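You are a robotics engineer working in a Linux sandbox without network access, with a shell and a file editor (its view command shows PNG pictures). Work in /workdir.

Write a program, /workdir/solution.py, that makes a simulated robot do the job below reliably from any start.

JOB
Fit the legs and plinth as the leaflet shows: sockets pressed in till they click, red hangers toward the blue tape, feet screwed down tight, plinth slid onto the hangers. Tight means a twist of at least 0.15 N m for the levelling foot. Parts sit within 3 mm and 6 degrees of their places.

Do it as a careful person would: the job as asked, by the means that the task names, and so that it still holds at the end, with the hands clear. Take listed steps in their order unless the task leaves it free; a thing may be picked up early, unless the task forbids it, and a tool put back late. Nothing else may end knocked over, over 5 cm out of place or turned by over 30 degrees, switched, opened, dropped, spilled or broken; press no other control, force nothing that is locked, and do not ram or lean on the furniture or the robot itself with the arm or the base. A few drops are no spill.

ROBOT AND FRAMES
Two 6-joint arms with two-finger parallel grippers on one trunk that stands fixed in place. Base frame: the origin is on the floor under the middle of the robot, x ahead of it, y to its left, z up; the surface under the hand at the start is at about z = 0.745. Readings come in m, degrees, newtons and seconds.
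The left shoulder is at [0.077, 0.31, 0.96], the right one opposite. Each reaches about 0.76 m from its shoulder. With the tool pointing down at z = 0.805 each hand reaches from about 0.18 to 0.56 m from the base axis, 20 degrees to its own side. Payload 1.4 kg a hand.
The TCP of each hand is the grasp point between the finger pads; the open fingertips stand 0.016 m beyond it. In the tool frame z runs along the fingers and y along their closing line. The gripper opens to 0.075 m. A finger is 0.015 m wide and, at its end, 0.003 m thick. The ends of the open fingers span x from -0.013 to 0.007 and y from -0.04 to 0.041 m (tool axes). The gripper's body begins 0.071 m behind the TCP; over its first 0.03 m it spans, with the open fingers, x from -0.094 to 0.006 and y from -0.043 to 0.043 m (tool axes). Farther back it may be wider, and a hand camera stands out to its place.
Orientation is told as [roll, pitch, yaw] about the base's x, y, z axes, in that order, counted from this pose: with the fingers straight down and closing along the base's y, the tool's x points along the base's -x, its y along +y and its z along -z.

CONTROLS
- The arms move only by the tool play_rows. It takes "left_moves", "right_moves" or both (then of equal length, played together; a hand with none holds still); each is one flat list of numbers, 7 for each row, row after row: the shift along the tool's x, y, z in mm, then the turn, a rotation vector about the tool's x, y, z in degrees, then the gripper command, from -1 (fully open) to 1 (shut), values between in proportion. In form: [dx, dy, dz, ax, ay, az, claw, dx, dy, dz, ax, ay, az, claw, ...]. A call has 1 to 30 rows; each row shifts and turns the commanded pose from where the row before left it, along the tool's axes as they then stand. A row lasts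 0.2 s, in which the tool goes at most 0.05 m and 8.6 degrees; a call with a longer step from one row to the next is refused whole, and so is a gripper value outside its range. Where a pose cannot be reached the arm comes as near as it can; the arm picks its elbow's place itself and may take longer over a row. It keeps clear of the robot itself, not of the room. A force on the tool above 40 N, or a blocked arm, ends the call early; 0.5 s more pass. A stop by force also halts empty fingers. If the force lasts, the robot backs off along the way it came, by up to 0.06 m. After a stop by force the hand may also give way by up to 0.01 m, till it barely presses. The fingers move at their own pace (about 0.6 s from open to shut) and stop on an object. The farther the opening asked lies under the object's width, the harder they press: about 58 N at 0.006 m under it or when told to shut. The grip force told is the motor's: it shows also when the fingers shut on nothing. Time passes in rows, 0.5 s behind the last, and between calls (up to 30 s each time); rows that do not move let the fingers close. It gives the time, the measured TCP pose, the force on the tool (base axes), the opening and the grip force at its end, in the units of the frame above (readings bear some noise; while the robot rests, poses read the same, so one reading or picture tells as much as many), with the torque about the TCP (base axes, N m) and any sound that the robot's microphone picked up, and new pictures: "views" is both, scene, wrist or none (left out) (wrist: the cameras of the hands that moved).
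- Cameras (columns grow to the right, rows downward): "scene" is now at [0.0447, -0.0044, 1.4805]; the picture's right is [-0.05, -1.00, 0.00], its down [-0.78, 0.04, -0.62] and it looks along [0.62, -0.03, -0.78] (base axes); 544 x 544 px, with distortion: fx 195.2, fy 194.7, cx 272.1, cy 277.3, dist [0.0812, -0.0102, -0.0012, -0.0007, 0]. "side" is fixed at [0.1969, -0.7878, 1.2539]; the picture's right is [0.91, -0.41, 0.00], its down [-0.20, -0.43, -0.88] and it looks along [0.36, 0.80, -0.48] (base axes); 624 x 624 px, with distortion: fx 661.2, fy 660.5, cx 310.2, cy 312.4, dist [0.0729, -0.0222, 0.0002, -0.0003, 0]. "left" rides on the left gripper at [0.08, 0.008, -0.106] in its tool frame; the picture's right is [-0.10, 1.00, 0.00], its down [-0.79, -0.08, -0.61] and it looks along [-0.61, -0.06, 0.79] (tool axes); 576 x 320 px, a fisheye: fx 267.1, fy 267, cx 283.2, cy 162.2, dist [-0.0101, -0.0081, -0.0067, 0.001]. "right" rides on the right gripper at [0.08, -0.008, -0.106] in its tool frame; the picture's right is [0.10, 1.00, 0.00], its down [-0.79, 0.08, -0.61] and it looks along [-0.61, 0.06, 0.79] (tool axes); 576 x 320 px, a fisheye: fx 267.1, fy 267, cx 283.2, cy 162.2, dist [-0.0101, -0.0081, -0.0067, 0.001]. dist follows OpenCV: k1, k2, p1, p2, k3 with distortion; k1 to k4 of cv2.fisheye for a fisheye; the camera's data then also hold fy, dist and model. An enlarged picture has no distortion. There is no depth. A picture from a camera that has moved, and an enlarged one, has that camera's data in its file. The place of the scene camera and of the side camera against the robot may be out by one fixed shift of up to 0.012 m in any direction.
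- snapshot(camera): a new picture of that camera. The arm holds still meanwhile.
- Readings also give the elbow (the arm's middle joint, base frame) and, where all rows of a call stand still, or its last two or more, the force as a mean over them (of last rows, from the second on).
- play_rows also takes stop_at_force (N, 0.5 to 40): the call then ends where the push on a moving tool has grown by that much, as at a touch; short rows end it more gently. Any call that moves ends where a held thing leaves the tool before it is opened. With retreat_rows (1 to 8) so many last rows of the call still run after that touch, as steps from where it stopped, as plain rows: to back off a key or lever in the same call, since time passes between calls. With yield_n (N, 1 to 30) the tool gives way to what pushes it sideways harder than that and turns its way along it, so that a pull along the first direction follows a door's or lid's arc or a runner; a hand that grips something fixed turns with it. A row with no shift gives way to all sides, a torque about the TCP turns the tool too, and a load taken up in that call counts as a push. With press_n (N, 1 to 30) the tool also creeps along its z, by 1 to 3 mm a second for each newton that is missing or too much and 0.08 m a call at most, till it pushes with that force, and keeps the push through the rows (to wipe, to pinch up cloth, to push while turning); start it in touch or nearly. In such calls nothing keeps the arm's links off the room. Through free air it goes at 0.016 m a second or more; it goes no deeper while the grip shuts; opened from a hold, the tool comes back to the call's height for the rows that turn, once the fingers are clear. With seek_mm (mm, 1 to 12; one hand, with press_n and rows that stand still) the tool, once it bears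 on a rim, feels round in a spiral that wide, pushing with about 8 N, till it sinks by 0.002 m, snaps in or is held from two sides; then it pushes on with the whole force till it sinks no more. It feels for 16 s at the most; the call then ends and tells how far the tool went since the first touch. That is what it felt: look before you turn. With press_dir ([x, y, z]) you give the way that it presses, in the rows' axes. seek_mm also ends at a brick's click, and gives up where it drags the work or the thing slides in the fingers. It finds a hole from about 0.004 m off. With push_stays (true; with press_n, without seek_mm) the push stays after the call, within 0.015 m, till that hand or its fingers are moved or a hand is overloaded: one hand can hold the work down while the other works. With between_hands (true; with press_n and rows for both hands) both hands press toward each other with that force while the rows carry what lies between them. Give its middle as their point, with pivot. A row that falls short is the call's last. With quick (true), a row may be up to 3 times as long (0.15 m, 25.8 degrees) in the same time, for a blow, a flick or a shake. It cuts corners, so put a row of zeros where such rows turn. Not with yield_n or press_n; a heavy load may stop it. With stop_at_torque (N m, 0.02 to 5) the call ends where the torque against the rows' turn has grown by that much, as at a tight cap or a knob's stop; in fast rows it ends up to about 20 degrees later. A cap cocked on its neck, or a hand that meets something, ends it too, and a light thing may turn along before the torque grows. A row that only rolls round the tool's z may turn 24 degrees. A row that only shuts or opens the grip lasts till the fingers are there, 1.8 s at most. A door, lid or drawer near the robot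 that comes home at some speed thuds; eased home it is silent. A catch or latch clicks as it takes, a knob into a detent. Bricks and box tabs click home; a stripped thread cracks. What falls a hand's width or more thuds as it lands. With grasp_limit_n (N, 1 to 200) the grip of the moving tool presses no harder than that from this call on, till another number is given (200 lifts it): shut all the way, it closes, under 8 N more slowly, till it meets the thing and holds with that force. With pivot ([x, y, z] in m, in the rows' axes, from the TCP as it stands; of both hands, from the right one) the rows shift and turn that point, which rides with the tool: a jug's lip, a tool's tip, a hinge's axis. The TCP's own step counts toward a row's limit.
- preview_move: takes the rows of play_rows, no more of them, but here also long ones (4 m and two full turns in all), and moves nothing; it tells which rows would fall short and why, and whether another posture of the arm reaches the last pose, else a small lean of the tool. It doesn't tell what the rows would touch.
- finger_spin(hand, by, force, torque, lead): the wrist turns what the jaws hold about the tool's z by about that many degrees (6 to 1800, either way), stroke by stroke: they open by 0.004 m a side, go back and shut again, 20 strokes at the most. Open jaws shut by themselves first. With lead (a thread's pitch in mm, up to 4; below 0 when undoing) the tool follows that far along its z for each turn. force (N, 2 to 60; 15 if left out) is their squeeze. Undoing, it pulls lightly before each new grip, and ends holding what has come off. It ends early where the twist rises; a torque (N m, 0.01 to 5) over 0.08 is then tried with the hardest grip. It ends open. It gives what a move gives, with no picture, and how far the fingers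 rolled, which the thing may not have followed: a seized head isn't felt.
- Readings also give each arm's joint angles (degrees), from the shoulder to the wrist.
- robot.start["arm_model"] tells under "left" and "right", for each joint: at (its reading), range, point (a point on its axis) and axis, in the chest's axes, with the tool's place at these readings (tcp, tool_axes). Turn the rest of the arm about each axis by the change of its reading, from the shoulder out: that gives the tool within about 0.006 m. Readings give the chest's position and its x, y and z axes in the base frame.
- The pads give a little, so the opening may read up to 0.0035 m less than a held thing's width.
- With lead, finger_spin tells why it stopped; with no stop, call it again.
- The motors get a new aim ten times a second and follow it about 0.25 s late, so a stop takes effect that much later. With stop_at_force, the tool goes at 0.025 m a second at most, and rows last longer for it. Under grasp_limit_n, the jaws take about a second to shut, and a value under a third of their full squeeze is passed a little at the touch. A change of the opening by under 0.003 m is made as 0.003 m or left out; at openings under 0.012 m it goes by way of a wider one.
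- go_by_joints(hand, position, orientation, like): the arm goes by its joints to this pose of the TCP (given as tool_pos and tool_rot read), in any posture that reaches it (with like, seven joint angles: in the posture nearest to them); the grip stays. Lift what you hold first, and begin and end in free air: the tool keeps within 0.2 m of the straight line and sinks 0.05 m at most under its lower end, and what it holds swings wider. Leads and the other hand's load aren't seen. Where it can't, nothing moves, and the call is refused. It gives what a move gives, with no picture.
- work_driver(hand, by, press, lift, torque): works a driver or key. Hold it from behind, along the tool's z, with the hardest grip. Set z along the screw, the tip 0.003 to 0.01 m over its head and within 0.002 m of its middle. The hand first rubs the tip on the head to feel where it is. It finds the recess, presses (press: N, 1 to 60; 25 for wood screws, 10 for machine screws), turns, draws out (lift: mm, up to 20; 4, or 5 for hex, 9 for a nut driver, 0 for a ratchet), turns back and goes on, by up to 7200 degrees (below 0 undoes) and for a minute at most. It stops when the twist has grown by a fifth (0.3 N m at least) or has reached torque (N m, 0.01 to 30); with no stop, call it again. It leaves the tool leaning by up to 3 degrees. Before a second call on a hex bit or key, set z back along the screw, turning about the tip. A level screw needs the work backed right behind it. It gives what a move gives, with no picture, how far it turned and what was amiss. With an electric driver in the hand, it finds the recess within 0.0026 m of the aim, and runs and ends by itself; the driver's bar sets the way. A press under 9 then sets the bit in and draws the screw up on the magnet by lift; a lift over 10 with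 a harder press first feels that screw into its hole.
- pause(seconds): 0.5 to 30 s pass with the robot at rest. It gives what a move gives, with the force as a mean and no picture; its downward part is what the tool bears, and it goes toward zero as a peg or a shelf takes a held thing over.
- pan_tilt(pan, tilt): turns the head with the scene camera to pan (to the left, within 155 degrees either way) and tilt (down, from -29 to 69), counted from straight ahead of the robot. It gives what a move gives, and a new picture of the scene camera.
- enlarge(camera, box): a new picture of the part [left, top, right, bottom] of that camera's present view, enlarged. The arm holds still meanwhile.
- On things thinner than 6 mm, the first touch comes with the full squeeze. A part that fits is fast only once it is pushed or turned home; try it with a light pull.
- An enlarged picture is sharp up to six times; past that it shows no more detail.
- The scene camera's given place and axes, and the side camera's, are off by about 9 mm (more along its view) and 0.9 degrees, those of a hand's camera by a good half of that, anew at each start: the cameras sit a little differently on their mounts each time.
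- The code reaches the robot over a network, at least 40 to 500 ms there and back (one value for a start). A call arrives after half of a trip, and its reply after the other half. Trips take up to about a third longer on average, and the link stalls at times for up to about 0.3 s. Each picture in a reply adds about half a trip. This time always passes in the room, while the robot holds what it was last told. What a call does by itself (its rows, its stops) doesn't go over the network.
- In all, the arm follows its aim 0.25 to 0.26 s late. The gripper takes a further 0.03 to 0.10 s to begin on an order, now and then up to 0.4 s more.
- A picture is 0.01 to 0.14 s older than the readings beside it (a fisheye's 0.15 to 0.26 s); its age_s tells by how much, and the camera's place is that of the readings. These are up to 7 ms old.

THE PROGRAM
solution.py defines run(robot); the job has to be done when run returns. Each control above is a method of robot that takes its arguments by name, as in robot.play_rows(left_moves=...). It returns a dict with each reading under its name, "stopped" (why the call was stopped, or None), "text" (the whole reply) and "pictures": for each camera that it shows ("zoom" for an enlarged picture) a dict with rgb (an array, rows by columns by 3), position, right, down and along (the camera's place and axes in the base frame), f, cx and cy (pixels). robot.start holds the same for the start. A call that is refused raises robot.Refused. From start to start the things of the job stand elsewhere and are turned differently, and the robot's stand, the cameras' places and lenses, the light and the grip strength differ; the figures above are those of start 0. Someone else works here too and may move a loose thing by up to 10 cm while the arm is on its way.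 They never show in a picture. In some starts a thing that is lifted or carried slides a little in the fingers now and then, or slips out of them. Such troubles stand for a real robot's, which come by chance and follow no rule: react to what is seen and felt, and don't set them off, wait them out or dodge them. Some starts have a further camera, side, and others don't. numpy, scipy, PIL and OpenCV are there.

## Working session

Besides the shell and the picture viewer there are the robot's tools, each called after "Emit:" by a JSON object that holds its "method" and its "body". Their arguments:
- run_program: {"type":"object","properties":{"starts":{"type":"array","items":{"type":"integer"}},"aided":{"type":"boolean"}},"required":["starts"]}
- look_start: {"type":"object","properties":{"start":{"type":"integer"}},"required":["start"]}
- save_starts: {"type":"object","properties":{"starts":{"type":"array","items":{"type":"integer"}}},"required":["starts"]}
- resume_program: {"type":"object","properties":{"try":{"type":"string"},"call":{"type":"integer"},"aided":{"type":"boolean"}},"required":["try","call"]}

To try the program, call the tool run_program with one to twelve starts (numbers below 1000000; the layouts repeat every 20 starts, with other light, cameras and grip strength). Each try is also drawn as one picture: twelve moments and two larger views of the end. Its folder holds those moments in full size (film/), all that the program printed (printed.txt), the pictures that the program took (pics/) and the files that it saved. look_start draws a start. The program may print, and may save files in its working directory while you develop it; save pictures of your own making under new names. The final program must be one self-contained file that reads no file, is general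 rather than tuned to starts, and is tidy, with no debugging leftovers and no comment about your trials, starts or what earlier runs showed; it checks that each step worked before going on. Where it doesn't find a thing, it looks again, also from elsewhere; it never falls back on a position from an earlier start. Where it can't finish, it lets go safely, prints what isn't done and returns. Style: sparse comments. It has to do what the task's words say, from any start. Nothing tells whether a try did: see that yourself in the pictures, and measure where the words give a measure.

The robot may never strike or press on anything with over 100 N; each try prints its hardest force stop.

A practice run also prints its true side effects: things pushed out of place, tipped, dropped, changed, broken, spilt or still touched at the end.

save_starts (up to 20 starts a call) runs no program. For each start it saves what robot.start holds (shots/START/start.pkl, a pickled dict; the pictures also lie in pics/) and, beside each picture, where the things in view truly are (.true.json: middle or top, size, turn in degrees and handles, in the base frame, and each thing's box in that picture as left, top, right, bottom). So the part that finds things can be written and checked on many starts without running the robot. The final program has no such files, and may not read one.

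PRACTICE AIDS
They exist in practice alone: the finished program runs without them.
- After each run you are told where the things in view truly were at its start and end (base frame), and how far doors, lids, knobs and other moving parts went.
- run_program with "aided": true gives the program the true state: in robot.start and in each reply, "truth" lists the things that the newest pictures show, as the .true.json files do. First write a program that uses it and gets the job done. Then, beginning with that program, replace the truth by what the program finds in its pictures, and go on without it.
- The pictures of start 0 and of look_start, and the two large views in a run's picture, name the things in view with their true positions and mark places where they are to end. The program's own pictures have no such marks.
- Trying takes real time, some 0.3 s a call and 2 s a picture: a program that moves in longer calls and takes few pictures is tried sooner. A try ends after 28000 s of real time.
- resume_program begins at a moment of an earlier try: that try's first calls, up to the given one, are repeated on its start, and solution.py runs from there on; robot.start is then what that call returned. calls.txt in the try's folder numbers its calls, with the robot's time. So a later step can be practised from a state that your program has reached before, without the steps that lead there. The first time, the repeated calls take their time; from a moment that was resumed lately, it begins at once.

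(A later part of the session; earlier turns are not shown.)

```bash
cd /workdir && cat src/c_vision.py src/b_shapes.py
```

```text
# ---------------------------------------------------------------- fitting shapes to pictures

def camera_pose(pic):
    R = Rotation.from_matrix(np.c_[pic["right"], pic["down"], pic["along"]]).as_matrix()
    return pose(R, pic["position"])


def pixels(pic, C):
    """Where points given in the camera's axes lie in one of its plain, distorted pictures."""
    k = pic["dist"]
    if pic["model"] == "fisheye":
        r = np.maximum(np.hypot(C[:, 0], C[:, 1]), 1e-9)
        t = np.minimum(np.arctan2(r, C[:, 2]), 1.3)
        xy = C[:, :2] * (t * (1 + k[0] * t**2 + k[1] * t**4 + k[2] * t**6 + k[3] * t**8) / r)[:, None]
    else:
        xy = C[:, :2] / C[:, 2:]
        r2 = np.minimum((xy**2).sum(1, keepdims=True), 4)
        xy = xy * (1 + k[0] * r2 + k[1] * r2**2)
    return xy * [pic["f"], pic["fy"]] + [pic["cx"], pic["cy"]]


def sample(image, u):
    flat = u.reshape(len(u), -1, 2).astype(np.float32)
    out = cv2.remap(image, flat[..., 0], flat[..., 1], cv2.INTER_LINEAR, borderMode=cv2.BORDER_REPLICATE)
    return out.reshape(u.shape[:-1] + image.shape[2:])


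class View:
    """An enlarged (pinhole) picture and its camera's pose."""

    def __init__(self, pic, T):
        self.T, self.f, self.centre = T, pic["f"], np.array([pic["cx"], pic["cy"]])
        self.rgb = np.asarray(pic["rgb"], np.float32)
        self.tone = np.log(cv2.GaussianBlur(self.rgb, (0, 0), 0.9) + 30)
        self.limit = np.array(self.rgb.shape[1::-1]) - 1
        self.edges = {}

    def project(self, P):
        C = apply(inv(self.T), P)
        return C[..., :2] / np.maximum(C[..., 2:], 1e-3) * self.f + self.centre

    def rays(self, u):
        xy = (np.asarray(u, float) - self.centre) / self.f
        return np.concatenate([xy, np.ones_like(xy[..., :1])], -1) @ self.T[:3, :3].T

    def on_plane(self, u, z):
        d = self.rays(u)
        return self.T[:3, 3] + d * (z - self.T[2, 3]) / d[..., 2:]

    def inside(self, u, margin=3):
        return ((u > margin) & (u < self.limit - margin)).all(-1)

    def edge_maps(self, blur):
        """Edge strength from 0 to 1 in eight directions."""
        if blur not in self.edges:
            gx, gy = (cv2.Sobel(self.tone, -1, i, 1 - i, scale=0.125) for i in (1, 0))
            xx, xy, yy = (cv2.GaussianBlur((a * b).mean(2), (0, 0), 0.8) for a, b in ((gx, gx), (gx, gy), (gy, gy)))
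            maps = []
            for a in np.arange(8) * math.pi / 8:
                c, s = math.cos(2 * a), math.sin(2 * a)
                along = np.maximum((xx - yy) * c + 2 * xy * s - 0.6 * (xx + yy), 0) / 0.4
                maps.append(cv2.GaussianBlur(along / (xx + yy + 0.02**2), (0, 0), blur))
            self.edges[blur] = np.array(maps)
        return self.edges[blur]


def hidden(P, eye, solids, grow):
    """Which of the points P lie behind one of the convex solids."""
    out = np.zeros(len(P), bool)
    for planes in solids:
        start = P @ planes[:, :3].T - planes[:, 3] - grow
        rate = (eye - P) @ planes[:, :3].T
        t = -start / np.where(np.abs(rate) < 1e-12, 1e-12, rate)
        enter = np.where(rate < 0, t, 0).max(1)
        out |= np.maximum(enter, 0) < np.where(rate >= 0, t, 1).min(1)
    return out


def covered(P, view, blockers):
    out = np.zeros(len(P), bool)
    for solids, T, grow in blockers:
        back = inv(T)
        out |= hidden(apply(back, P), apply(back, view.T[:3, 3]), solids, grow)
    return out


def seen_edges(shape, T, view, blockers=()):
    """The visible edge samples: points (shape's axes), pixels and picture normals."""
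    eye = apply(inv(T), view.T[:3, 3])
    sight = unit(eye - shape.points)
    f1, f2 = (shape.n1 * sight).sum(1) > 0, (shape.n2 * sight).sum(1) > 0
    keep = np.where(shape.smooth, f1 ^ f2, f1 | f2)
    corner = (shape.n1 + shape.n2)[keep]
    out = unit(np.cross(shape.tangents[keep], sight[keep]))
    out *= np.sign((out * corner).sum(1, keepdims=True))
    out = np.where((f1 & f2)[keep, None], unit(corner), out)
    P, D = shape.points[keep] + shape.bevel[keep] * (out - corner), shape.tangents[keep]
    W = apply(T, P)
    u = view.project(W)
    keep = view.inside(u) & ~hidden(P, eye, shape.solids, -0.55 * MM) & ~covered(W, view, blockers)
    d = unit(view.project(apply(T, P[keep] + D[keep] * 1e-4)) - u[keep])
    return P[keep], u[keep], d[:, ::-1] * [1, -1]


def find_edges(view, u, normal, reach):
    """Offsets along the normals to the likeliest edges, and how clear these are."""
    s = np.arange(-reach - 1.5, reach + 1.6, 0.5)
    along = normal[:, None, None, ::-1] * [1, -1] * np.array([-1.5, 0, 1.5])[:, None]
    profile = sample(view.tone, u[:, None, None] + normal[:, None, None] * s[:, None, None] + along).mean(2)
    g = np.sqrt(((profile[:, 2:] - profile[:, :-2])**2).mean(2))
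    low, mid, high = g[:, :-2], g[:, 1:-1], g[:, 2:]
    s = s[2:-2]
    clear = mid**2 / (mid**2 + 0.015**2) * ((mid >= low) & (mid > high))
    best = (clear * mid**0.3 * np.exp(-(s / reach)**2)).argmax(1)
    low, mid, high, clear = (a[np.arange(len(u)), best] for a in (low, mid, high, clear))
    return s[best] + 0.25 * np.clip((high - low) / np.maximum(2 * mid - low - high, 1e-9), -1, 1), clear


def slide(shape, T, view, blockers, reach, blur=1.5):
    """Best shift of the shape across the picture within reach (pixels): score and pose."""
    P, u, normal = seen_edges(shape, T, view, blockers)
    if len(P) < 12:
        return 0.0, T
    pick = slice(None, None, max(1, len(P) // 150))
    maps, step = view.edge_maps(blur), max(1, int(blur))
    way = np.round(np.arctan2(normal[pick, 1], normal[pick, 0]) / math.pi * 8).astype(int) % 8
    s = np.arange(-int(reach / step), int(reach / step) + 1) * step
    x, y = (np.clip(np.round(u[pick, i, None] + s).astype(int), 0, view.limit[i]) for i in (0, 1))
    score = maps[way[:, None, None], y[:, :, None], x[:, None, :]].mean(0)
    score *= 1 - 0.15 * (s[:, None]**2 + s**2) / reach**2
    j, i = np.unravel_index(score.argmax(), score.shape)
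    depth = apply(inv(view.T) @ T, P.mean(0))[2]
    return float(score[j, i]), moved(T, view.T[:3, :2] @ [s[i], s[j]] * depth / view.f)


class Fit:
    """A fitted pose, the share of its visible edges that the pictures bear out, and their number."""

    def __init__(self, T, support=0.0, count=0):
        self.T, self.support, self.count = T, support, count
        self.merit = count * (support - 0.5)

    def good(self, support=0.55, count=25):
        return self.support >= support and self.count >= count


def spread(mm, degrees, frame=None, T=None):
    """Prior weights of a pose T from its scatter along and about the room's axes, or those of a frame."""
    weights = np.diag(1 / np.r_[np.broadcast_to(mm, 3) * MM, np.radians(np.broadcast_to(degrees, 3))]**2)
    if frame is None:
        return weights
    R, J = frame[:3, :3].T, np.zeros((6, 6))
    J[:3, :3] = J[3:, 3:] = R
    J[:3, 3:] = R @ np.cross(np.eye(3), frame[:3, 3] - T[:3, 3]).T
    return J.T @ weights @ J


def fit(shape, T, views, prior, blockers=(), anchor=None, reaches=(6, 4, 3, 2, 2)):
    """Draws the shape's edges onto those in the views; the prior ties it to the anchor pose."""
    anchor = T if anchor is None else anchor
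    result = Fit(T)
    for reach in reaches:
        marks = []
        for view in views:
            P, u, normal = seen_edges(shape, T, view, blockers)
            if len(P):
                gap, clear = find_edges(view, u, normal, reach)
                marks.append((view, P, u + normal * gap[:, None], normal, clear))
        if not marks:
            return Fit(T)
        for _ in range(3):
            H, b, hits = prior.copy(), prior @ offset(T, anchor), []
            for view, P, goal, normal, clear in marks:
                W = apply(T, P)
                C = apply(inv(view.T), W)
                miss = ((goal - view.project(W)) * normal).sum(1)
                g = np.c_[normal, -(normal * C[:, :2]).sum(1) / C[:, 2]] * view.f / C[:, 2:] @ view.T[:3, :3].T
                J = np.c_[g, np.cross(W - T[:3, 3], g)]
                w = clear / (1 + (miss / (0.35 * reach))**2)**2
                H += J.T @ (J * w[:, None])
                b += J.T @ (miss * w)
                hits.append(np.minimum(1, 1.5 * clear) * (np.abs(miss) < 1 + 0.25 * MM * view.f / C[:, 2]))
            T = nudged(T, np.linalg.solve(H, b))
        hits = np.concatenate(hits)
        result = Fit(T, float(hits.mean()), len(hits))
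    return result


def search(shape, guesses, views, prior, blockers=(), reach=12 * MM, keep=3):
    """The best fit from several rough poses, each of which may be off by `reach` across the picture."""
    view = views[0]
    scale = view.f / size(guesses[0][:3, 3] - view.T[:3, 3])
    blur = 1.5 if reach * scale < 40 else 3.0
    slid = sorted((slide(shape, T, view, blockers, reach * scale, blur) for T in guesses), key=lambda s: -s[0])
    fits = [fit(shape, T, views, prior, blockers, reaches=(9, 6, 4, 3, 2, 2)) for _, T in slid[:keep]]
    return max(fits, key=lambda f: f.merit)


def hunt(shape, T, view, prior, blockers=(), keep=5):
    """The best fit within the prior round T: rough poses are bred on ever finer edge maps, and the best few refined."""
    P, u, normal = seen_edges(shape, T, view, blockers)
    if len(P) < 12:
        return Fit(T)
    pick, dice = slice(None, None, 1 + len(P) // 130), np.random.default_rng(0)
    arms, u, normal = P[pick] @ T[:3, :3].T, u[pick], normal[pick]
    way = np.round(np.arctan2(normal[:, 1], normal[:, 0]) / math.pi * 8).astype(int) % 8

    def seen(X):
        return view.project(T[:3, 3] + X[:, None, :3] + arms @ Rotation.from_rotvec(X[:, 3:]).inv().as_matrix())

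    def drawn(weights, n):
        return dice.standard_normal((n, 6)) @ np.linalg.cholesky(np.linalg.inv(weights)).T

    J = ((seen(np.eye(6) * 1e-5) - u) * normal).sum(2) / 1e-5
    motion = J @ J.T / len(u)
    scatter = math.sqrt(np.trace(motion @ np.linalg.inv(prior)))
    X = drawn(prior, 2000)
    for blur in [b for b in (9.0, 5.0, 3.0, 1.5) if b < max(4, scatter / 2)]:
        for _ in range(3):
            x, y = np.moveaxis(np.clip(np.round(seen(X)), 0, view.limit).astype(int), 2, 0)
            score = view.edge_maps(blur)[way, y, x].mean(1) * (1 - 0.006 * ((X @ prior) * X).sum(1))
            ranked, best = X[np.argsort(-score)[:400]], []
            while len(ranked) and len(best) < 30:
                best.append(ranked[0])
                ranked = ranked[(((ranked - best[-1]) @ motion) * (ranked - best[-1])).sum(1) > (0.6 * blur)**2]
            best = np.array(best)
            X = np.r_[best, best[dice.integers(len(best), size=900)] + drawn(4 * prior + motion * 6 / blur**2, 900)]
    fits = [fit(shape, nudged(T, x), [view], prior, blockers, T, (4, 3, 2, 2)) for x in best[:keep]]
    return max(fits + [fit(shape, T, [view], prior, blockers)], key=lambda f: f.merit)


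def enlarged(robot, camera, lens, T, points, least):
    """An enlarged view round the given points, from a camera at pose T."""
    u = pixels(lens, apply(inv(T), points))
    limit = np.array(lens["rgb"].shape[1::-1])
    half = np.minimum(np.maximum(np.ptp(u, axis=0), least), limit) / 2
    middle = np.clip((u.min(0) + u.max(0)) / 2, half, limit - half)
    box = [int(b) for b in (*(middle - half), *(middle + half))]
    return View(robot.enlarge(camera=camera, box=box)["pictures"]["zoom"], T)


def around(points, margin):
    return (np.reshape(points, (-1, 1, 3)) + np.r_[np.eye(3), -np.eye(3)] * margin).reshape(-1, 3)
# ---------------------------------------------------------------- shapes (given in mm)

def rect(x0, x1, y0, y1):
    return np.array([[x0, y0], [x1, y0], [x1, y1], [x0, y1]], float)


def square(side):
    return rect(-side / 2, side / 2, -side / 2, side / 2)


def circle(radius, x=0.0, y=0.0, n=32):
    a = np.arange(n) * 2 * math.pi / n
    return np.c_[x + radius * np.cos(a), y + radius * np.sin(a)]


class Shape:
    """Edge samples to look for in pictures, and convex solids that hide them."""

    def __init__(self, step):
        self.step, self.rows, self.solids, self.boxes = step, [], [], []

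    def edge(self, a, b, n1, n2, bevel=0.0, smooth=False):
        a, b = np.array(a, float), np.array(b, float)
        n = max(1, round(size(b - a) / self.step))
        for t in (np.arange(n) + 0.5) / n:
            self.rows.append(np.r_[(a + t * (b - a)) * MM, unit(b - a), n1, n2, bevel * MM, smooth])

    def outline(self, poly, z, up=None, bevel=0.0):
        """The rim of a prism's end face, or with no `up` a line drawn on a top face."""
        for a, b in zip(poly, np.roll(poly, -1, 0)):
            side = unit([b[1] - a[1], a[0] - b[0], 0])
            self.edge([*a, z], [*b, z], UP * (up or 1), side if up else UP, bevel)

    def prism(self, poly, z0, z1, bevel=0.0, ends=(True, True)):
        """Counter-clockwise for an outer wall, clockwise for a hole."""
        for wanted, z, up in zip(ends, (z0, z1), (-1, 1)):
            if wanted:
                self.outline(poly, z, up, bevel)
        for a, b, c in zip(np.roll(poly, 1, 0), poly, np.roll(poly, -1, 0)):
            n1, n2 = unit([b[1] - a[1], a[0] - b[0], 0]), unit([c[1] - b[1], b[0] - c[0], 0])
            smooth, convex = n1 @ n2 > 0.7, np.cross(n1, n2)[2] > 0
            self.edge([*b, z0 + bevel], [*b, z1 - bevel], n1, n2, bevel * (convex and not smooth), smooth)

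    def solid(self, poly, z0, z1):
        side = unit((np.roll(poly, -1, 0) - poly) @ [[0, -1], [1, 0]])
        planes = np.c_[side, np.zeros(len(poly)), (side * poly).sum(1) * MM]
        self.solids.append(np.r_[planes, [[0, 0, 1, z1 * MM], [0, 0, -1, -z0 * MM]]])
        self.boxes.append(np.r_[np.c_[poly, np.full(len(poly), z0)], np.c_[poly, np.full(len(poly), z1)]] * MM)

    def block(self, poly, z0, z1, bevel=0.0, ends=(True, True)):
        self.prism(poly, z0, z1, bevel, ends)
        self.solid(poly[::max(1, len(poly) // 16)], z0, z1)

    def walls(self, outer, inner, z0, z1):
        o, i = outer / 2, inner / 2
        for r in ((-o, o, i, o), (-o, o, -o, -i), (i, o, -o, o), (-o, -i, -o, o)):
            self.solid(rect(*r), z0, z1)

    def add(self, other, T):
        rows = np.array(other.rows)
        for i in (0, 3, 6, 9):
            rows[:, i:i + 3] = rows[:, i:i + 3] @ T[:3, :3].T + (T[:3, 3] if i == 0 else 0)
        self.rows += list(rows)
        for planes, corners in zip(other.solids, other.boxes):
            normals = planes[:, :3] @ T[:3, :3].T
            self.solids.append(np.c_[normals, planes[:, 3] + normals @ T[:3, 3]])
            self.boxes.append(apply(T, corners))

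    def done(self):
        rows = np.array(self.rows)
        self.points, self.tangents, self.n1, self.n2 = (rows[:, i:i + 3] for i in (0, 3, 6, 9))
        self.bevel, self.smooth = rows[:, 12:13], rows[:, 13] > 0
        if self.boxes:
            self.corners = np.concatenate(self.boxes)
            self.middle = (self.corners.min(0) + self.corners.max(0)) / 2
        return self


def socket_shape(flange=3.9, top=25.8, outer=34.5, inner=26.5, peg=4.0, bevel=1.35):
    s = Shape(2.5)
    s.block(square(50), 0, flange, bevel)
    s.prism(square(outer), flange, top, bevel, (False, True))
    s.outline(square(outer), flange)
    s.prism(square(inner)[::-1], flange, top, bevel, (False, True))
    s.walls(outer, inner, flange, top)
    for x, y in square(34):
        s.prism(circle(peg, x, y, 12), -7, 0, 0, (False, False))
        s.solid(circle(peg - 0.5, x, y, 6), -10, 0)
    return s.done()


def post_shape(ring=10.8, bore=8.25, bevel=1.7):
    s = Shape(2.5)
    s.block(square(26), 0, 78, bevel)
    s.outline(circle(ring, n=24), 78)
    s.outline(circle(bore, n=24), 78)
    return s.done()


def hanger_shape(outer=34.9, inner=26.6, neck=4.2, back=29.5, front=32.8, wing=13.8, high=16.0, bevel=1.1):
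    s, o = Shape(2.5), outer / 2
    half = [(o, -o), (o, o), (neck, o), (neck, back), (wing, back), (wing, front)]
    s.prism(np.array(half + [(-x, y) for x, y in half[::-1]]), 0, high, bevel)
    s.prism(square(inner)[::-1], 0, high, bevel)
    s.walls(outer, inner, 0, high)
    s.solid(rect(-neck, neck, o - 2, back + 2), 0, high)
    s.solid(rect(-wing, wing, back, front), 0, high)
    return s.done()


def foot_shape(radius=21.2, under=14.0, top=28.8, ring=17.0, pad=12.0, stem=7.5, bevel=2.2):
    s = Shape(2.5)
    s.block(circle(radius, n=48), under, top, bevel)
    s.outline(circle(ring), top)
    s.outline(circle(pad, n=24), top)
    s.block(circle(stem, n=16), 0, under, 0, (True, False))
    return s.done()


def plinth_shape(length=268.0, thick=16.0, high=88.0, apart=85.0, half=17.75, inner=15.25, gap=6.1, deep=8.3, slot=5.8,
                 low=22.3, top=50.0):
    s = Shape(4)
    s.block(rect(-length / 2, length / 2, 0, thick), 0, high)
    s.step = 2
    for x, side in itertools.product((apart, -apart), (1, -1)):
        hook = np.array([(half, 0), (inner, 0), (inner, -slot), (gap, -slot), (gap, -deep), (half, -deep)])
        s.prism((hook * [side, 1] + [x, 0])[::side], low, top)
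        s.solid(rect(*sorted((x + side * gap, x + side * half)), -deep, -slot), low, top)
        s.solid(rect(*sorted((x + side * inner, x + side * half)), -deep, 2), low, top)
    return s.done()


def finger_shape(width):
    """The outline of both fingers as the hand's own camera sees it, in the tool's axes."""
    s, ahead = Shape(1.5), np.array([1.0, 0, 0])
    back = [(7, 3.05, 14.5), (7.1, 7.55, -11.1), (7.3, 23.65, -50)]
    pad = [(7, 0, 16), (-3.85, 0, 16), (-17.6, 0, 0), (-29.7, 0, -19.8)]
    for side, outline in itertools.product((1, -1), (back, pad)):
        corners = [(x, side * (width / MM / 2 + y), z) for x, y, z in outline]
        for a, b in zip(corners, corners[1:]):
            s.edge(a, b, ahead, ahead)
    return s.done()


def hull(points):
    planes = np.unique(ConvexHull(np.array(points) * MM).equations.round(6), axis=0)
    return planes * [1, 1, 1, -1]


# Slices through a finger: z, how far it reaches toward -x, and its thickness.
FINGER = [(16, -4, 3), (0, -18, 5.5), (-11, -27, 7.6), (-33, -49, 17), (-50, -90, 24), (-62, -97, 24)]


def hand_solids(width):
    half = width / MM / 2
    solids = [hull([(x, side * (half + y), z) for z, far, thick in piece for x in (7.2, far) for y in (0, thick)])
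              for side in (1, -1) for piece in (FINGER[:3], FINGER[2:4], FINGER[3:])]
    return solids + [hull(list(itertools.product((-94, 9), (-50, 50), (-54, -90))))]


def hand_balls(hand, closed, opened):
    """Rows of centre and radius: balls that cover the hand between two openings, in the tool's axes."""
    z, far, thick = np.array(FINGER[::-1]).T
    balls = []
    for height in (16, 10, 2, -8, -19, -30, -41, -51, -60):
        end, back = np.interp(height, z, far), np.interp(height, z, thick)
        for x in np.linspace(7, end, 2 + int((7 - end) / 13)):
            out = max(3, back * min(1, 1.25 - (7 - x) / (7 - end) * 0.75))
            balls += [(x, side * y, height, 0) for side in (1, -1) for y in (closed / MM / 2 + 1.5, opened / MM / 2 + out)]
    balls += [(x, y, -76, 15) for x in (-84, -58, -32, -4) for y in (-35, -12, 12, 35)]
    balls += [(-44, 0, height, 35) for height in (-105, -135)]
    balls += [(x, 0, -123, 12) for x in (0, 20, 40, 60)]
    balls += [(88, 9 if hand == "left" else -9, -118, 25), (-84, 0, -96, 20), (-44, 0, -180, 60)]
    return np.array(balls) * MM


SEATS = np.array([[85, 51.3], [-85, 51.3], [85, -75.2], [-85, -75.2]])
HOLES = np.array([seat + corner for seat in SEATS for corner in square(34)])


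def board_shape(holes=HOLES, hole=4.3, tape=109.2, bevel=0.3):
    s = Shape(6)
    s.outline(rect(-134, 134, -120, 120), 0, 1, bevel)
    s.solid(rect(-134, 134, -120, 120), -18, 0)
    s.edge([-134, tape, 0], [134, tape, 0], UP, UP)
    for x, y in holes:
        s.outline(circle(hole / math.cos(math.pi / 12), x, y, 12), 0)
    return s.done()


def tray_shape():
    s = Shape(6)
    s.block(rect(-152, 152, -417, 417), -9, 0, 0, (False, True))
    for xs, ys, dx, dy, high in (((7, 92), (212, 307), 24, 7.8, 12), ((22.5, 101), (-200, -279.5), 15.7, 15.7, 13.5),
                                 ((-27.5, 32), (-368, -397), 14.5, 6, 14)):
        for x, y in itertools.product(xs, ys):
            s.block(rect(x - dx, x + dx, y - dy, y + dy), 0, high, 0, (False, True))
    return s.done()


def leaflet_shape():
    """Its origin is the middle of its lower edge, and x runs up the sheet."""
    s = Shape(8)
    s.block(rect(0, 300, -210, 210), -4, 0, 0, (False, True))
    return s.done()
```

```bash
cd /workdir && cat src/f_scene.py
```

```text
# ---------------------------------------------------------------- what is where on the bench

BENCH = (0.14, 0.9, -0.68, 0.68)
LEANING = [rot("y", tilt) for tilt in (18, 36, 56, 74, 125, 150)]


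def mosaic(plain, tiles):
    """The scene camera's enlarged pictures joined into one that looks straight down, 1 mm to a pixel."""
    x0, x1, y0, y1 = BENCH
    eye = plain["position"]
    xs, ys = np.arange(x1, x0, -MM, dtype=np.float32), np.arange(y1, y0, -MM, dtype=np.float32)
    P = np.stack(np.broadcast_arrays(xs[:, None], ys, np.float32(TRAY_Z)), -1)
    total, weights = np.zeros(P.shape, np.float32), np.full(P.shape[:2] + (1,), 1e-6, np.float32)
    coarse = P[::12, ::12].reshape(-1, 3)
    tint = sample(np.float32(plain["rgb"]), pixels(plain, apply(inv(camera_pose(plain)), coarse))[None])[0]
    for tile in tiles:
        view = View(tile, camera_pose(tile))
        u = view.project(coarse)
        shared = view.inside(u)
        if shared.sum() < 10:
            continue
        gain = np.median((tint[shared] + 5) / (sample(cv2.blur(view.rgb, (5, 5)), u[shared][None])[0] + 5), axis=0)
        u = view.project(P)
        weight = np.clip(np.minimum(u, view.limit - u).min(-1, keepdims=True) / 30, 0, 1).astype(np.float32)**2
        total += sample(view.rgb, u) * gain * weight
        weights += weight
    pic = {"rgb": total / weights, "f": (eye[2] - TRAY_Z) / MM, "cx": (y1 - eye[1]) / MM, "cy": (x1 - eye[0]) / MM}
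    return View(pic, pose(np.array([[0, -1, 0], [-1, 0, 0], [0, 0, -1]]), eye))


def colours(rgb):
    """Masks of the colours that matter, with the floor and the leaflet taken as white."""
    rgb = cv2.GaussianBlur(rgb, (0, 0), 1.0)
    middle = rgb[::4, 300:-300:4].reshape(-1, 3)
    white = np.median(middle[middle[:, 2] >= np.percentile(middle[:, 2], 90)], axis=0)
    r, g, b = np.moveaxis(rgb / white + 0.04, 2, 0)
    most, least = np.maximum(np.maximum(r, g), b), np.minimum(np.minimum(r, g), b)
    wood = np.median((b / r)[(b < 0.8 * r) & (r > 0.3)])
    green, red = (g > 1.06 * r) & (g > 1.03 * b), (r > 1.4 * g) & (r - g > 3 * (g - b))
    grey = cv2.morphologyEx(np.uint8((b > (wood + 0.06) * r) & (b < 1.3 * r) & (most < 0.62) & ~green), cv2.MORPH_OPEN, np.ones((2, 2)))
    grey = (grey > 0) | (cv2.morphologyEx(grey, cv2.MORPH_CLOSE, np.ones((15, 15))) > 0) & (b < (wood - 0.05) * r) & ~red
    return {"white": (least > 0.86 * most) & (most > 0.6), "grey": grey, "red": red, "green": green, "blue": (b > 1.4 * r) & (b > 1.15 * g)}


def silhouette(shape, T, view):
    """The rows and columns of the pixels that a shape covers."""
    outlines = [np.round(view.project(apply(T, corners))).astype(np.int32) for corners in shape.boxes]
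    low = np.min([o.min(0) for o in outlines], 0)
    patch = np.zeros(np.max([o.max(0) for o in outlines], 0)[::-1] - low[::-1] + 1, np.uint8)
    for o in outlines:
        cv2.fillConvexPoly(patch, cv2.convexHull(o - low), 1)
    rows, columns = np.nonzero(patch)
    return np.clip(rows + low[1], 0, view.limit[1]), np.clip(columns + low[0], 0, view.limit[0])


def blobs(mask, least):
    """The pixels (column, row) of each connected patch, the largest first."""
    _, labels, stats, _ = cv2.connectedComponentsWithStats(mask.astype(np.uint8))
    order = [i for i in np.argsort(-stats[:, cv2.CC_STAT_AREA]) if i and stats[i, cv2.CC_STAT_AREA] >= least]
    return [np.argwhere(labels == i)[:, ::-1] for i in order[:6]]


def heading(P):
    x, y = np.linalg.svd(P[:, :2] - P[:, :2].mean(0), full_matrices=False)[2][0]
    return math.degrees(math.atan2(y, x))


def tilts(kind, T, degrees=14):
    c = apply(T, kind.shape.middle) / MM
    return [about(rot(axis, side * degrees), c) @ T for axis in "xy" for side in (1, -1)]


def deeper(guesses, view, step, steps=(0, -1, 1)):
    """Each guess also nearer to the camera and farther from it."""
    return [moved(T, unit(T[:3, 3] - view.T[:3, 3]) * step * i) for T in guesses for i in steps]


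def right_way_round(kind, T, view, blockers):
    """Tells a post's brass end from its plain one, and the plinth's clip side from its front, by colour."""
    def tint(F, points, way):
        P = apply(F, np.array(points) * MM)
        P = P[view.inside(view.project(P)) & ~covered(P, view, blockers)]
        if len(P) > 5 and unit(view.T[:3, 3] - P.mean(0)) @ F[:3, :3] @ way > 0.2:
            return sample(view.rgb, view.project(P)[None])[0].T + 8
        return None

    if kind not in (POST, PLINTH):
        return T
    other = T @ (about(rot("y", 180), (0, 0, 39)) if kind is POST else about(rot("z", 180), (0, 8, 0)))
    votes = 0
    for F, vote in ((T, 1), (other, -1)):
        if kind is POST:
            ring = tint(F, np.c_[circle(9.4, n=16), np.full(16, 78)], UP)
            if ring is not None:
                votes += vote if np.percentile(ring[0] / ring[2], 60) > 1.4 else -vote
        else:
            clips, face = (tint(F, list(itertools.product(xs, [y], range(27, 48, 4))), [0, -1, 0])
                           for xs, y in (((-99, -95, -75, -71, 71, 75, 95, 99), -8.3), ((-50, -40, 40, 50), 0)))
            if clips is not None and face is not None:
                votes += vote if np.percentile(clips[1] / clips[0], 40) < np.median(face[1] / face[0]) - 0.07 else -vote
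    return other if votes < 0 else T


class Scene:
    def __init__(self, robot):
        self.robot, self.fix, self.places = robot, np.eye(4), places()
        self.board = self.tray = self.leaflet = None
        self.loose = []

    @property
    def fitted(self):
        return [place.thing for place in self.places if place.thing]

    @property
    def things(self):
        return self.loose + self.fitted + [t for t in (self.board, self.tray, self.leaflet) if t]

    def move_board(self, T):
        self.board.T = moved(level(T), UP * (BOARD_Z - T[2, 3]))
        for thing in self.fitted:
            thing.T = self.board.T @ thing.place.at

    def assembly(self):
        """The floor with all that is fitted to it, as one shape."""
        whole = Shape(0)
        whole.add(BOARD.shape, np.eye(4))
        for thing in self.fitted:
            whole.add(thing.kind.shape, thing.place.at)
        return whole.done()

    def ground(self, P):
        z = np.full(len(P), TABLE_Z)
        for thing, half, top in ((self.tray, (0.151, 0.416), TRAY_Z), (self.board, (0.129, 0.115), BOARD_Z)):
            if thing:
                z[(np.abs(apply(inv(thing.T), P)[:, :2]) < half).all(1)] = top
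        return z

    def grounded(self, shape, T, way=-UP):
        """T moved along `way` till the shape touches what lies under it."""
        for _ in range(2):
            P = apply(T, shape.corners)
            T = moved(T, way * (P[:, 2] - self.ground(P)).min() / -way[2])
        return T

    def overview(self):
        plain = self.robot.snapshot(camera="scene")["pictures"]["scene"]
        area = BENCH if self.tray is None else (self.tray.T[0, 3] - 0.24, min(BENCH[1], self.tray.T[0, 3] + 0.33),
                                                self.tray.T[1, 3] - 0.6, self.tray.T[1, 3] + 0.6)
        u = pixels(plain, apply(inv(camera_pose(plain)), list(itertools.product(area[:2], area[2:], (TABLE_Z, 0.84)))))
        low, span, side = u.min(0), np.ptp(u, axis=0), 0.56 * plain["f"]
        counts = np.ceil(span / (0.92 * side)).astype(int)
        tiles = []
        for index in np.ndindex(*counts):
            middle = np.clip(low + span * (np.array(index) + 0.5) / counts, side / 2, np.array(plain["rgb"].shape[1::-1]) - side / 2)
            box = [int(b) for b in (*(middle - side / 2), *(middle + side / 2))]
            tiles.append(self.robot.enlarge(camera="scene", box=box)["pictures"]["zoom"])
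        return mosaic(plain, tiles)

    def survey(self):
        """Finds everything anew. The arms have to be out of the way."""
        self.view = view = self.overview()
        given, view.T = view.T, self.fix @ view.T
        masks = self.masks = colours(view.rgb)
        self.find_board(view, masks["blue"])
        if self.tray is None:
            self.find_tray(view)
            self.fix = view.T @ inv(given)
            self.find_board(view, masks["blue"])
            self.find_leaflet(view, masks["white"])
        self.check_fitted(view)
        self.find_parts(view)

    def find_board(self, view, blue):
        guesses = [self.board.T] if self.board else []
        for tape in blobs(blue, 700)[:2]:
            P = view.on_plane(tape, BOARD_Z)
            guesses += [pose(rot("z", heading(P) + back), P.mean(0)) @ shift(y=-0.1146) for back in (0, 180)]
        found = Fit(None)
        if guesses:
            found = search(self.assembly(), deeper(guesses, view, 12 * MM), [view], spread([20, 20, 8], [0.3, 0.3, 3]), (), 0.02, 6)
        if not found.good(0.55):
            raise Trouble("the floor is not to be seen")
        self.board = self.board or Thing(BOARD, found.T)
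        self.move_board(moved(found.T, (view.T[:3, 3] - found.T[:3, 3]) * (BOARD_Z - found.T[2, 3]) / (view.T[2, 3] - found.T[2, 3])))
        self.board_fit = found

    def find_tray(self, view):
        """The tray is large and level, so it also shows how the scene camera truly stands."""
        view.T = raised(view.T, BOARD_Z - self.board_fit.T[2, 3])
        guesses = [pose(rot("z", yaw), [*self.board.T[:2, 3], TRAY_Z]) for yaw in np.arange(-8, 8.1, 0.8)]
        blockers = [self.board.blocker(8 * MM)]
        found = search(TRAY.shape, guesses, [view], spread(20, 1.5), blockers, 0.13, 5)
        found = fit(TRAY.shape, found.T, [view], spread(20, 1.5), blockers)
        if not found.good(0.4):
            raise Trouble("the tray is not to be seen")
        self.tray = Thing(TRAY, pose(level(found.T), [*found.T[:2, 3], TRAY_Z]))
        view.T = self.tray.T @ inv(found.T) @ view.T
        self.tray_fit = found

    def find_leaflet(self, view, white):
        white[silhouette(BOARD.shape, self.board.T, view)] = False
        sheet = np.zeros(white.shape, np.uint8)
        for blob in blobs(cv2.morphologyEx(np.uint8(white), cv2.MORPH_OPEN, np.ones((4, 4))), 1500):
            x, y, _ = apply(inv(self.tray.T), view.on_plane(blob.mean(0), TRAY_Z))
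            if x > 0.16 and abs(y) < 0.32:
                sheet[blob[:, 1], blob[:, 0]] = 1
        cv2.fillConvexPoly(sheet, cv2.convexHull(np.argwhere(sheet)[:, ::-1].astype(np.int32).reshape(-1, 1, 2)), 1)
        pic = {"rgb": np.repeat(sheet[..., None] * 200, 3, 2), "f": view.f, "cx": view.centre[0], "cy": view.centre[1]}
        P = view.on_plane(np.argwhere(sheet)[::20, ::-1], TABLE_Z)
        low = P[P[:, 0] < P[:, 0].min() + 0.09]
        guesses = [pose(rot("z", yaw) @ rot("y", -60), [P[:, 0].min() + 0.01, (low[:, 1].min() + low[:, 1].max()) / 2, TABLE_Z])
                   for yaw in range(-12, 13)]
        outline, prior = [View(pic, view.T)], spread([20, 20, 0.5], [0.1, 0.3, 3])
        found = search(LEAFLET.shape, guesses, outline, prior, (), 0.04, 6)
        found = fit(LEAFLET.shape, found.T, outline, prior, reaches=(24, 16, 12, 8, 4, 3))
        self.leaflet = Thing(LEAFLET, found.T)
        self.leaflet_fit = found

    def check_fitted(self, view):
        """Gives up the places whose parts have gone from them."""
        for place in reversed(self.places):
            if place.thing and not any(other.thing and other.base is place for other in self.places):
                blockers = [thing.blocker() for thing in self.fitted if thing is not place.thing]
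                found = search(place.kind.shape, [place.thing.T], [view], spread(3, 2), blockers, 5 * MM)
                log("  still", place.kind.name, found.support, found.count)  #DBG
                if found.count > 40 and found.support < 0.45:
                    place.thing, place.at, place.done = None, place.T, False

    def agreement(self, kind, T, view, free):
        """How well a part at T covers its colour, and no more."""
        mask, patch = self.masks[kind.colour], silhouette(kind.shape, T, view)
        if not free[patch].any():
            return 0.0
        window = tuple(slice(max(0, i.min() - 6), i.max() + 7) for i in patch)
        inside = np.zeros(mask[window].shape, np.uint8)
        inside[patch[0] - window[0].start, patch[1] - window[1].start] = 1
        band = cv2.dilate(inside, np.ones((11, 11))) > cv2.dilate(inside, np.ones((3, 3)))
        return mask[patch][free[patch]].mean() * min(1, 2.5 * free[patch].mean()) * (1 - (mask & free)[window][band].mean())

    def examine(self, kind, T, view, free, blockers):
        """Fits a part near T that lies on the bench, perhaps tilted on an edge."""
        prior, best = spread([10, 10, 1], 6), Fit(T)
        for start in [T] + tilts(kind, T):
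            for reaches in ((6, 4, 3), (3, 2, 2)):
                start = self.grounded(kind.shape, start, unit(apply(start, kind.shape.middle) - view.T[:3, 3]))
                if reaches[0] > 3:
                    start = slide(kind.shape, start, view, blockers, 8)[1]
                found = fit(kind.shape, start, [view], prior, blockers, reaches=reaches)
                start = right_way_round(kind, found.T, view, blockers)
            found.merit = found.support * (found.count > 24) * self.agreement(kind, found.T, view, free)**0.5
            best = max(best, found, key=lambda f: f.merit)
            if not 0.4 < best.merit < 0.9:
                break
        return best

    def sightings(self, kind, view, free, rests, blockers):
        """Fits of a part, lying in one of the given ways, wherever its colour shows."""
        mask = cv2.morphologyEx(np.uint8(self.masks[kind.colour] & free), cv2.MORPH_OPEN, np.ones((3, 3) if kind is HANGER else (9, 9)))
        if kind is PLINTH:
            groups = [(blob.mean(0), [rot("z", heading(view.on_plane(blob, TRAY_Z)) + d) @ rest
                                      for d in np.arange(-12, 13, 1.5) for rest in rests]) for blob in blobs(mask, 1500)]
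        else:
            turns = [T for rest in rests for T in kind.lying(rest, 15)]
            dense = cv2.blur(np.float32(mask), (18, 18))[::20, ::20] > (0.25 if kind is HANGER else 0.45)
            groups = [(cell[::-1] * 20, turns) for cell in np.argwhere(dense)]
        slid = []
        for u, turns in groups[::-1][:150]:
            way, tries = unit(view.rays(u)), []
            for T in turns:
                T = self.grounded(kind.shape, moved(T, view.on_plane(u, 0.78) - apply(T, kind.shape.middle)), way)
                tries.append(slide(kind.shape, T, view, blockers[-1:], 30 if kind is PLINTH else 14))
            slid += [(score * self.agreement(kind, T, view, free), T) for score, T in sorted(tries, key=lambda s: -s[0])[:5]]
        chosen = []
        for _, T in sorted(slid, key=lambda s: -s[0]):
            gaps = [size(apply(T, kind.shape.middle) - apply(other, kind.shape.middle)) for other in chosen]
            if len(chosen) < 4 + 4 * self.missing(kind) and np.sum(np.less(gaps, 15 * MM)) < 3:
                chosen.append(T)
        return [self.examine(kind, T, view, free, blockers) for T in chosen]

    def find_parts(self, view):
        rows, columns = np.indices(view.rgb.shape[:2], np.float32)
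        x, y, _ = np.moveaxis(apply(inv(self.tray.T), view.on_plane(np.stack([columns, rows], -1), TRAY_Z)), 2, 0)
        free = (x > -0.2) & (x < 0.36) & (np.abs(y) < 0.58) & (cv2.erode(view.rgb.max(2), np.ones((9, 9))) > 0)
        free[silhouette(LEAFLET.shape, self.leaflet.T @ shift(x=0.1), view)] = False
        for thing in self.fitted:
            free[silhouette(thing.kind.shape, thing.T, view)] = False
        before, self.loose = self.loose, []
        for stage, least in (("as before", 0.76), ("as usual", 0.76), ("lying", 0.76), ("any way", 0.5)):
            late = stage in ("lying", "any way")
            blockers = [thing.blocker() for thing in (self.loose + self.fitted if late else []) + [self.leaflet]]
            found = []
            for kind in (k for k in PARTS if self.missing(k)):
                if stage == "as before":
                    fits = [self.examine(kind, thing.T, view, free, blockers) for thing in before if thing.kind is kind]
                else:
                    rests = {"as usual": kind.rests[:1], "lying": kind.rests, "any way": kind.rests + LEANING}[stage]
                    fits = self.sightings(kind, view, free, rests, blockers)
                found += [(kind, f) for f in fits]
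            for kind, f in sorted(found, key=lambda c: -c[1].merit * c[1].count**0.1):
                merit = f.support * self.agreement(kind, f.T, view, free)**0.5
                if self.missing(kind) and f.count > 24 and merit > least:
                    self.loose.append(Thing(kind, f.T))
                    self.loose[-1].info = (stage, f.support, merit)
                    free[silhouette(kind.shape, f.T, view)] = False
        self.free = free

    def missing(self, kind):
        return kind.number - sum(thing.kind is kind for thing in self.things)
```

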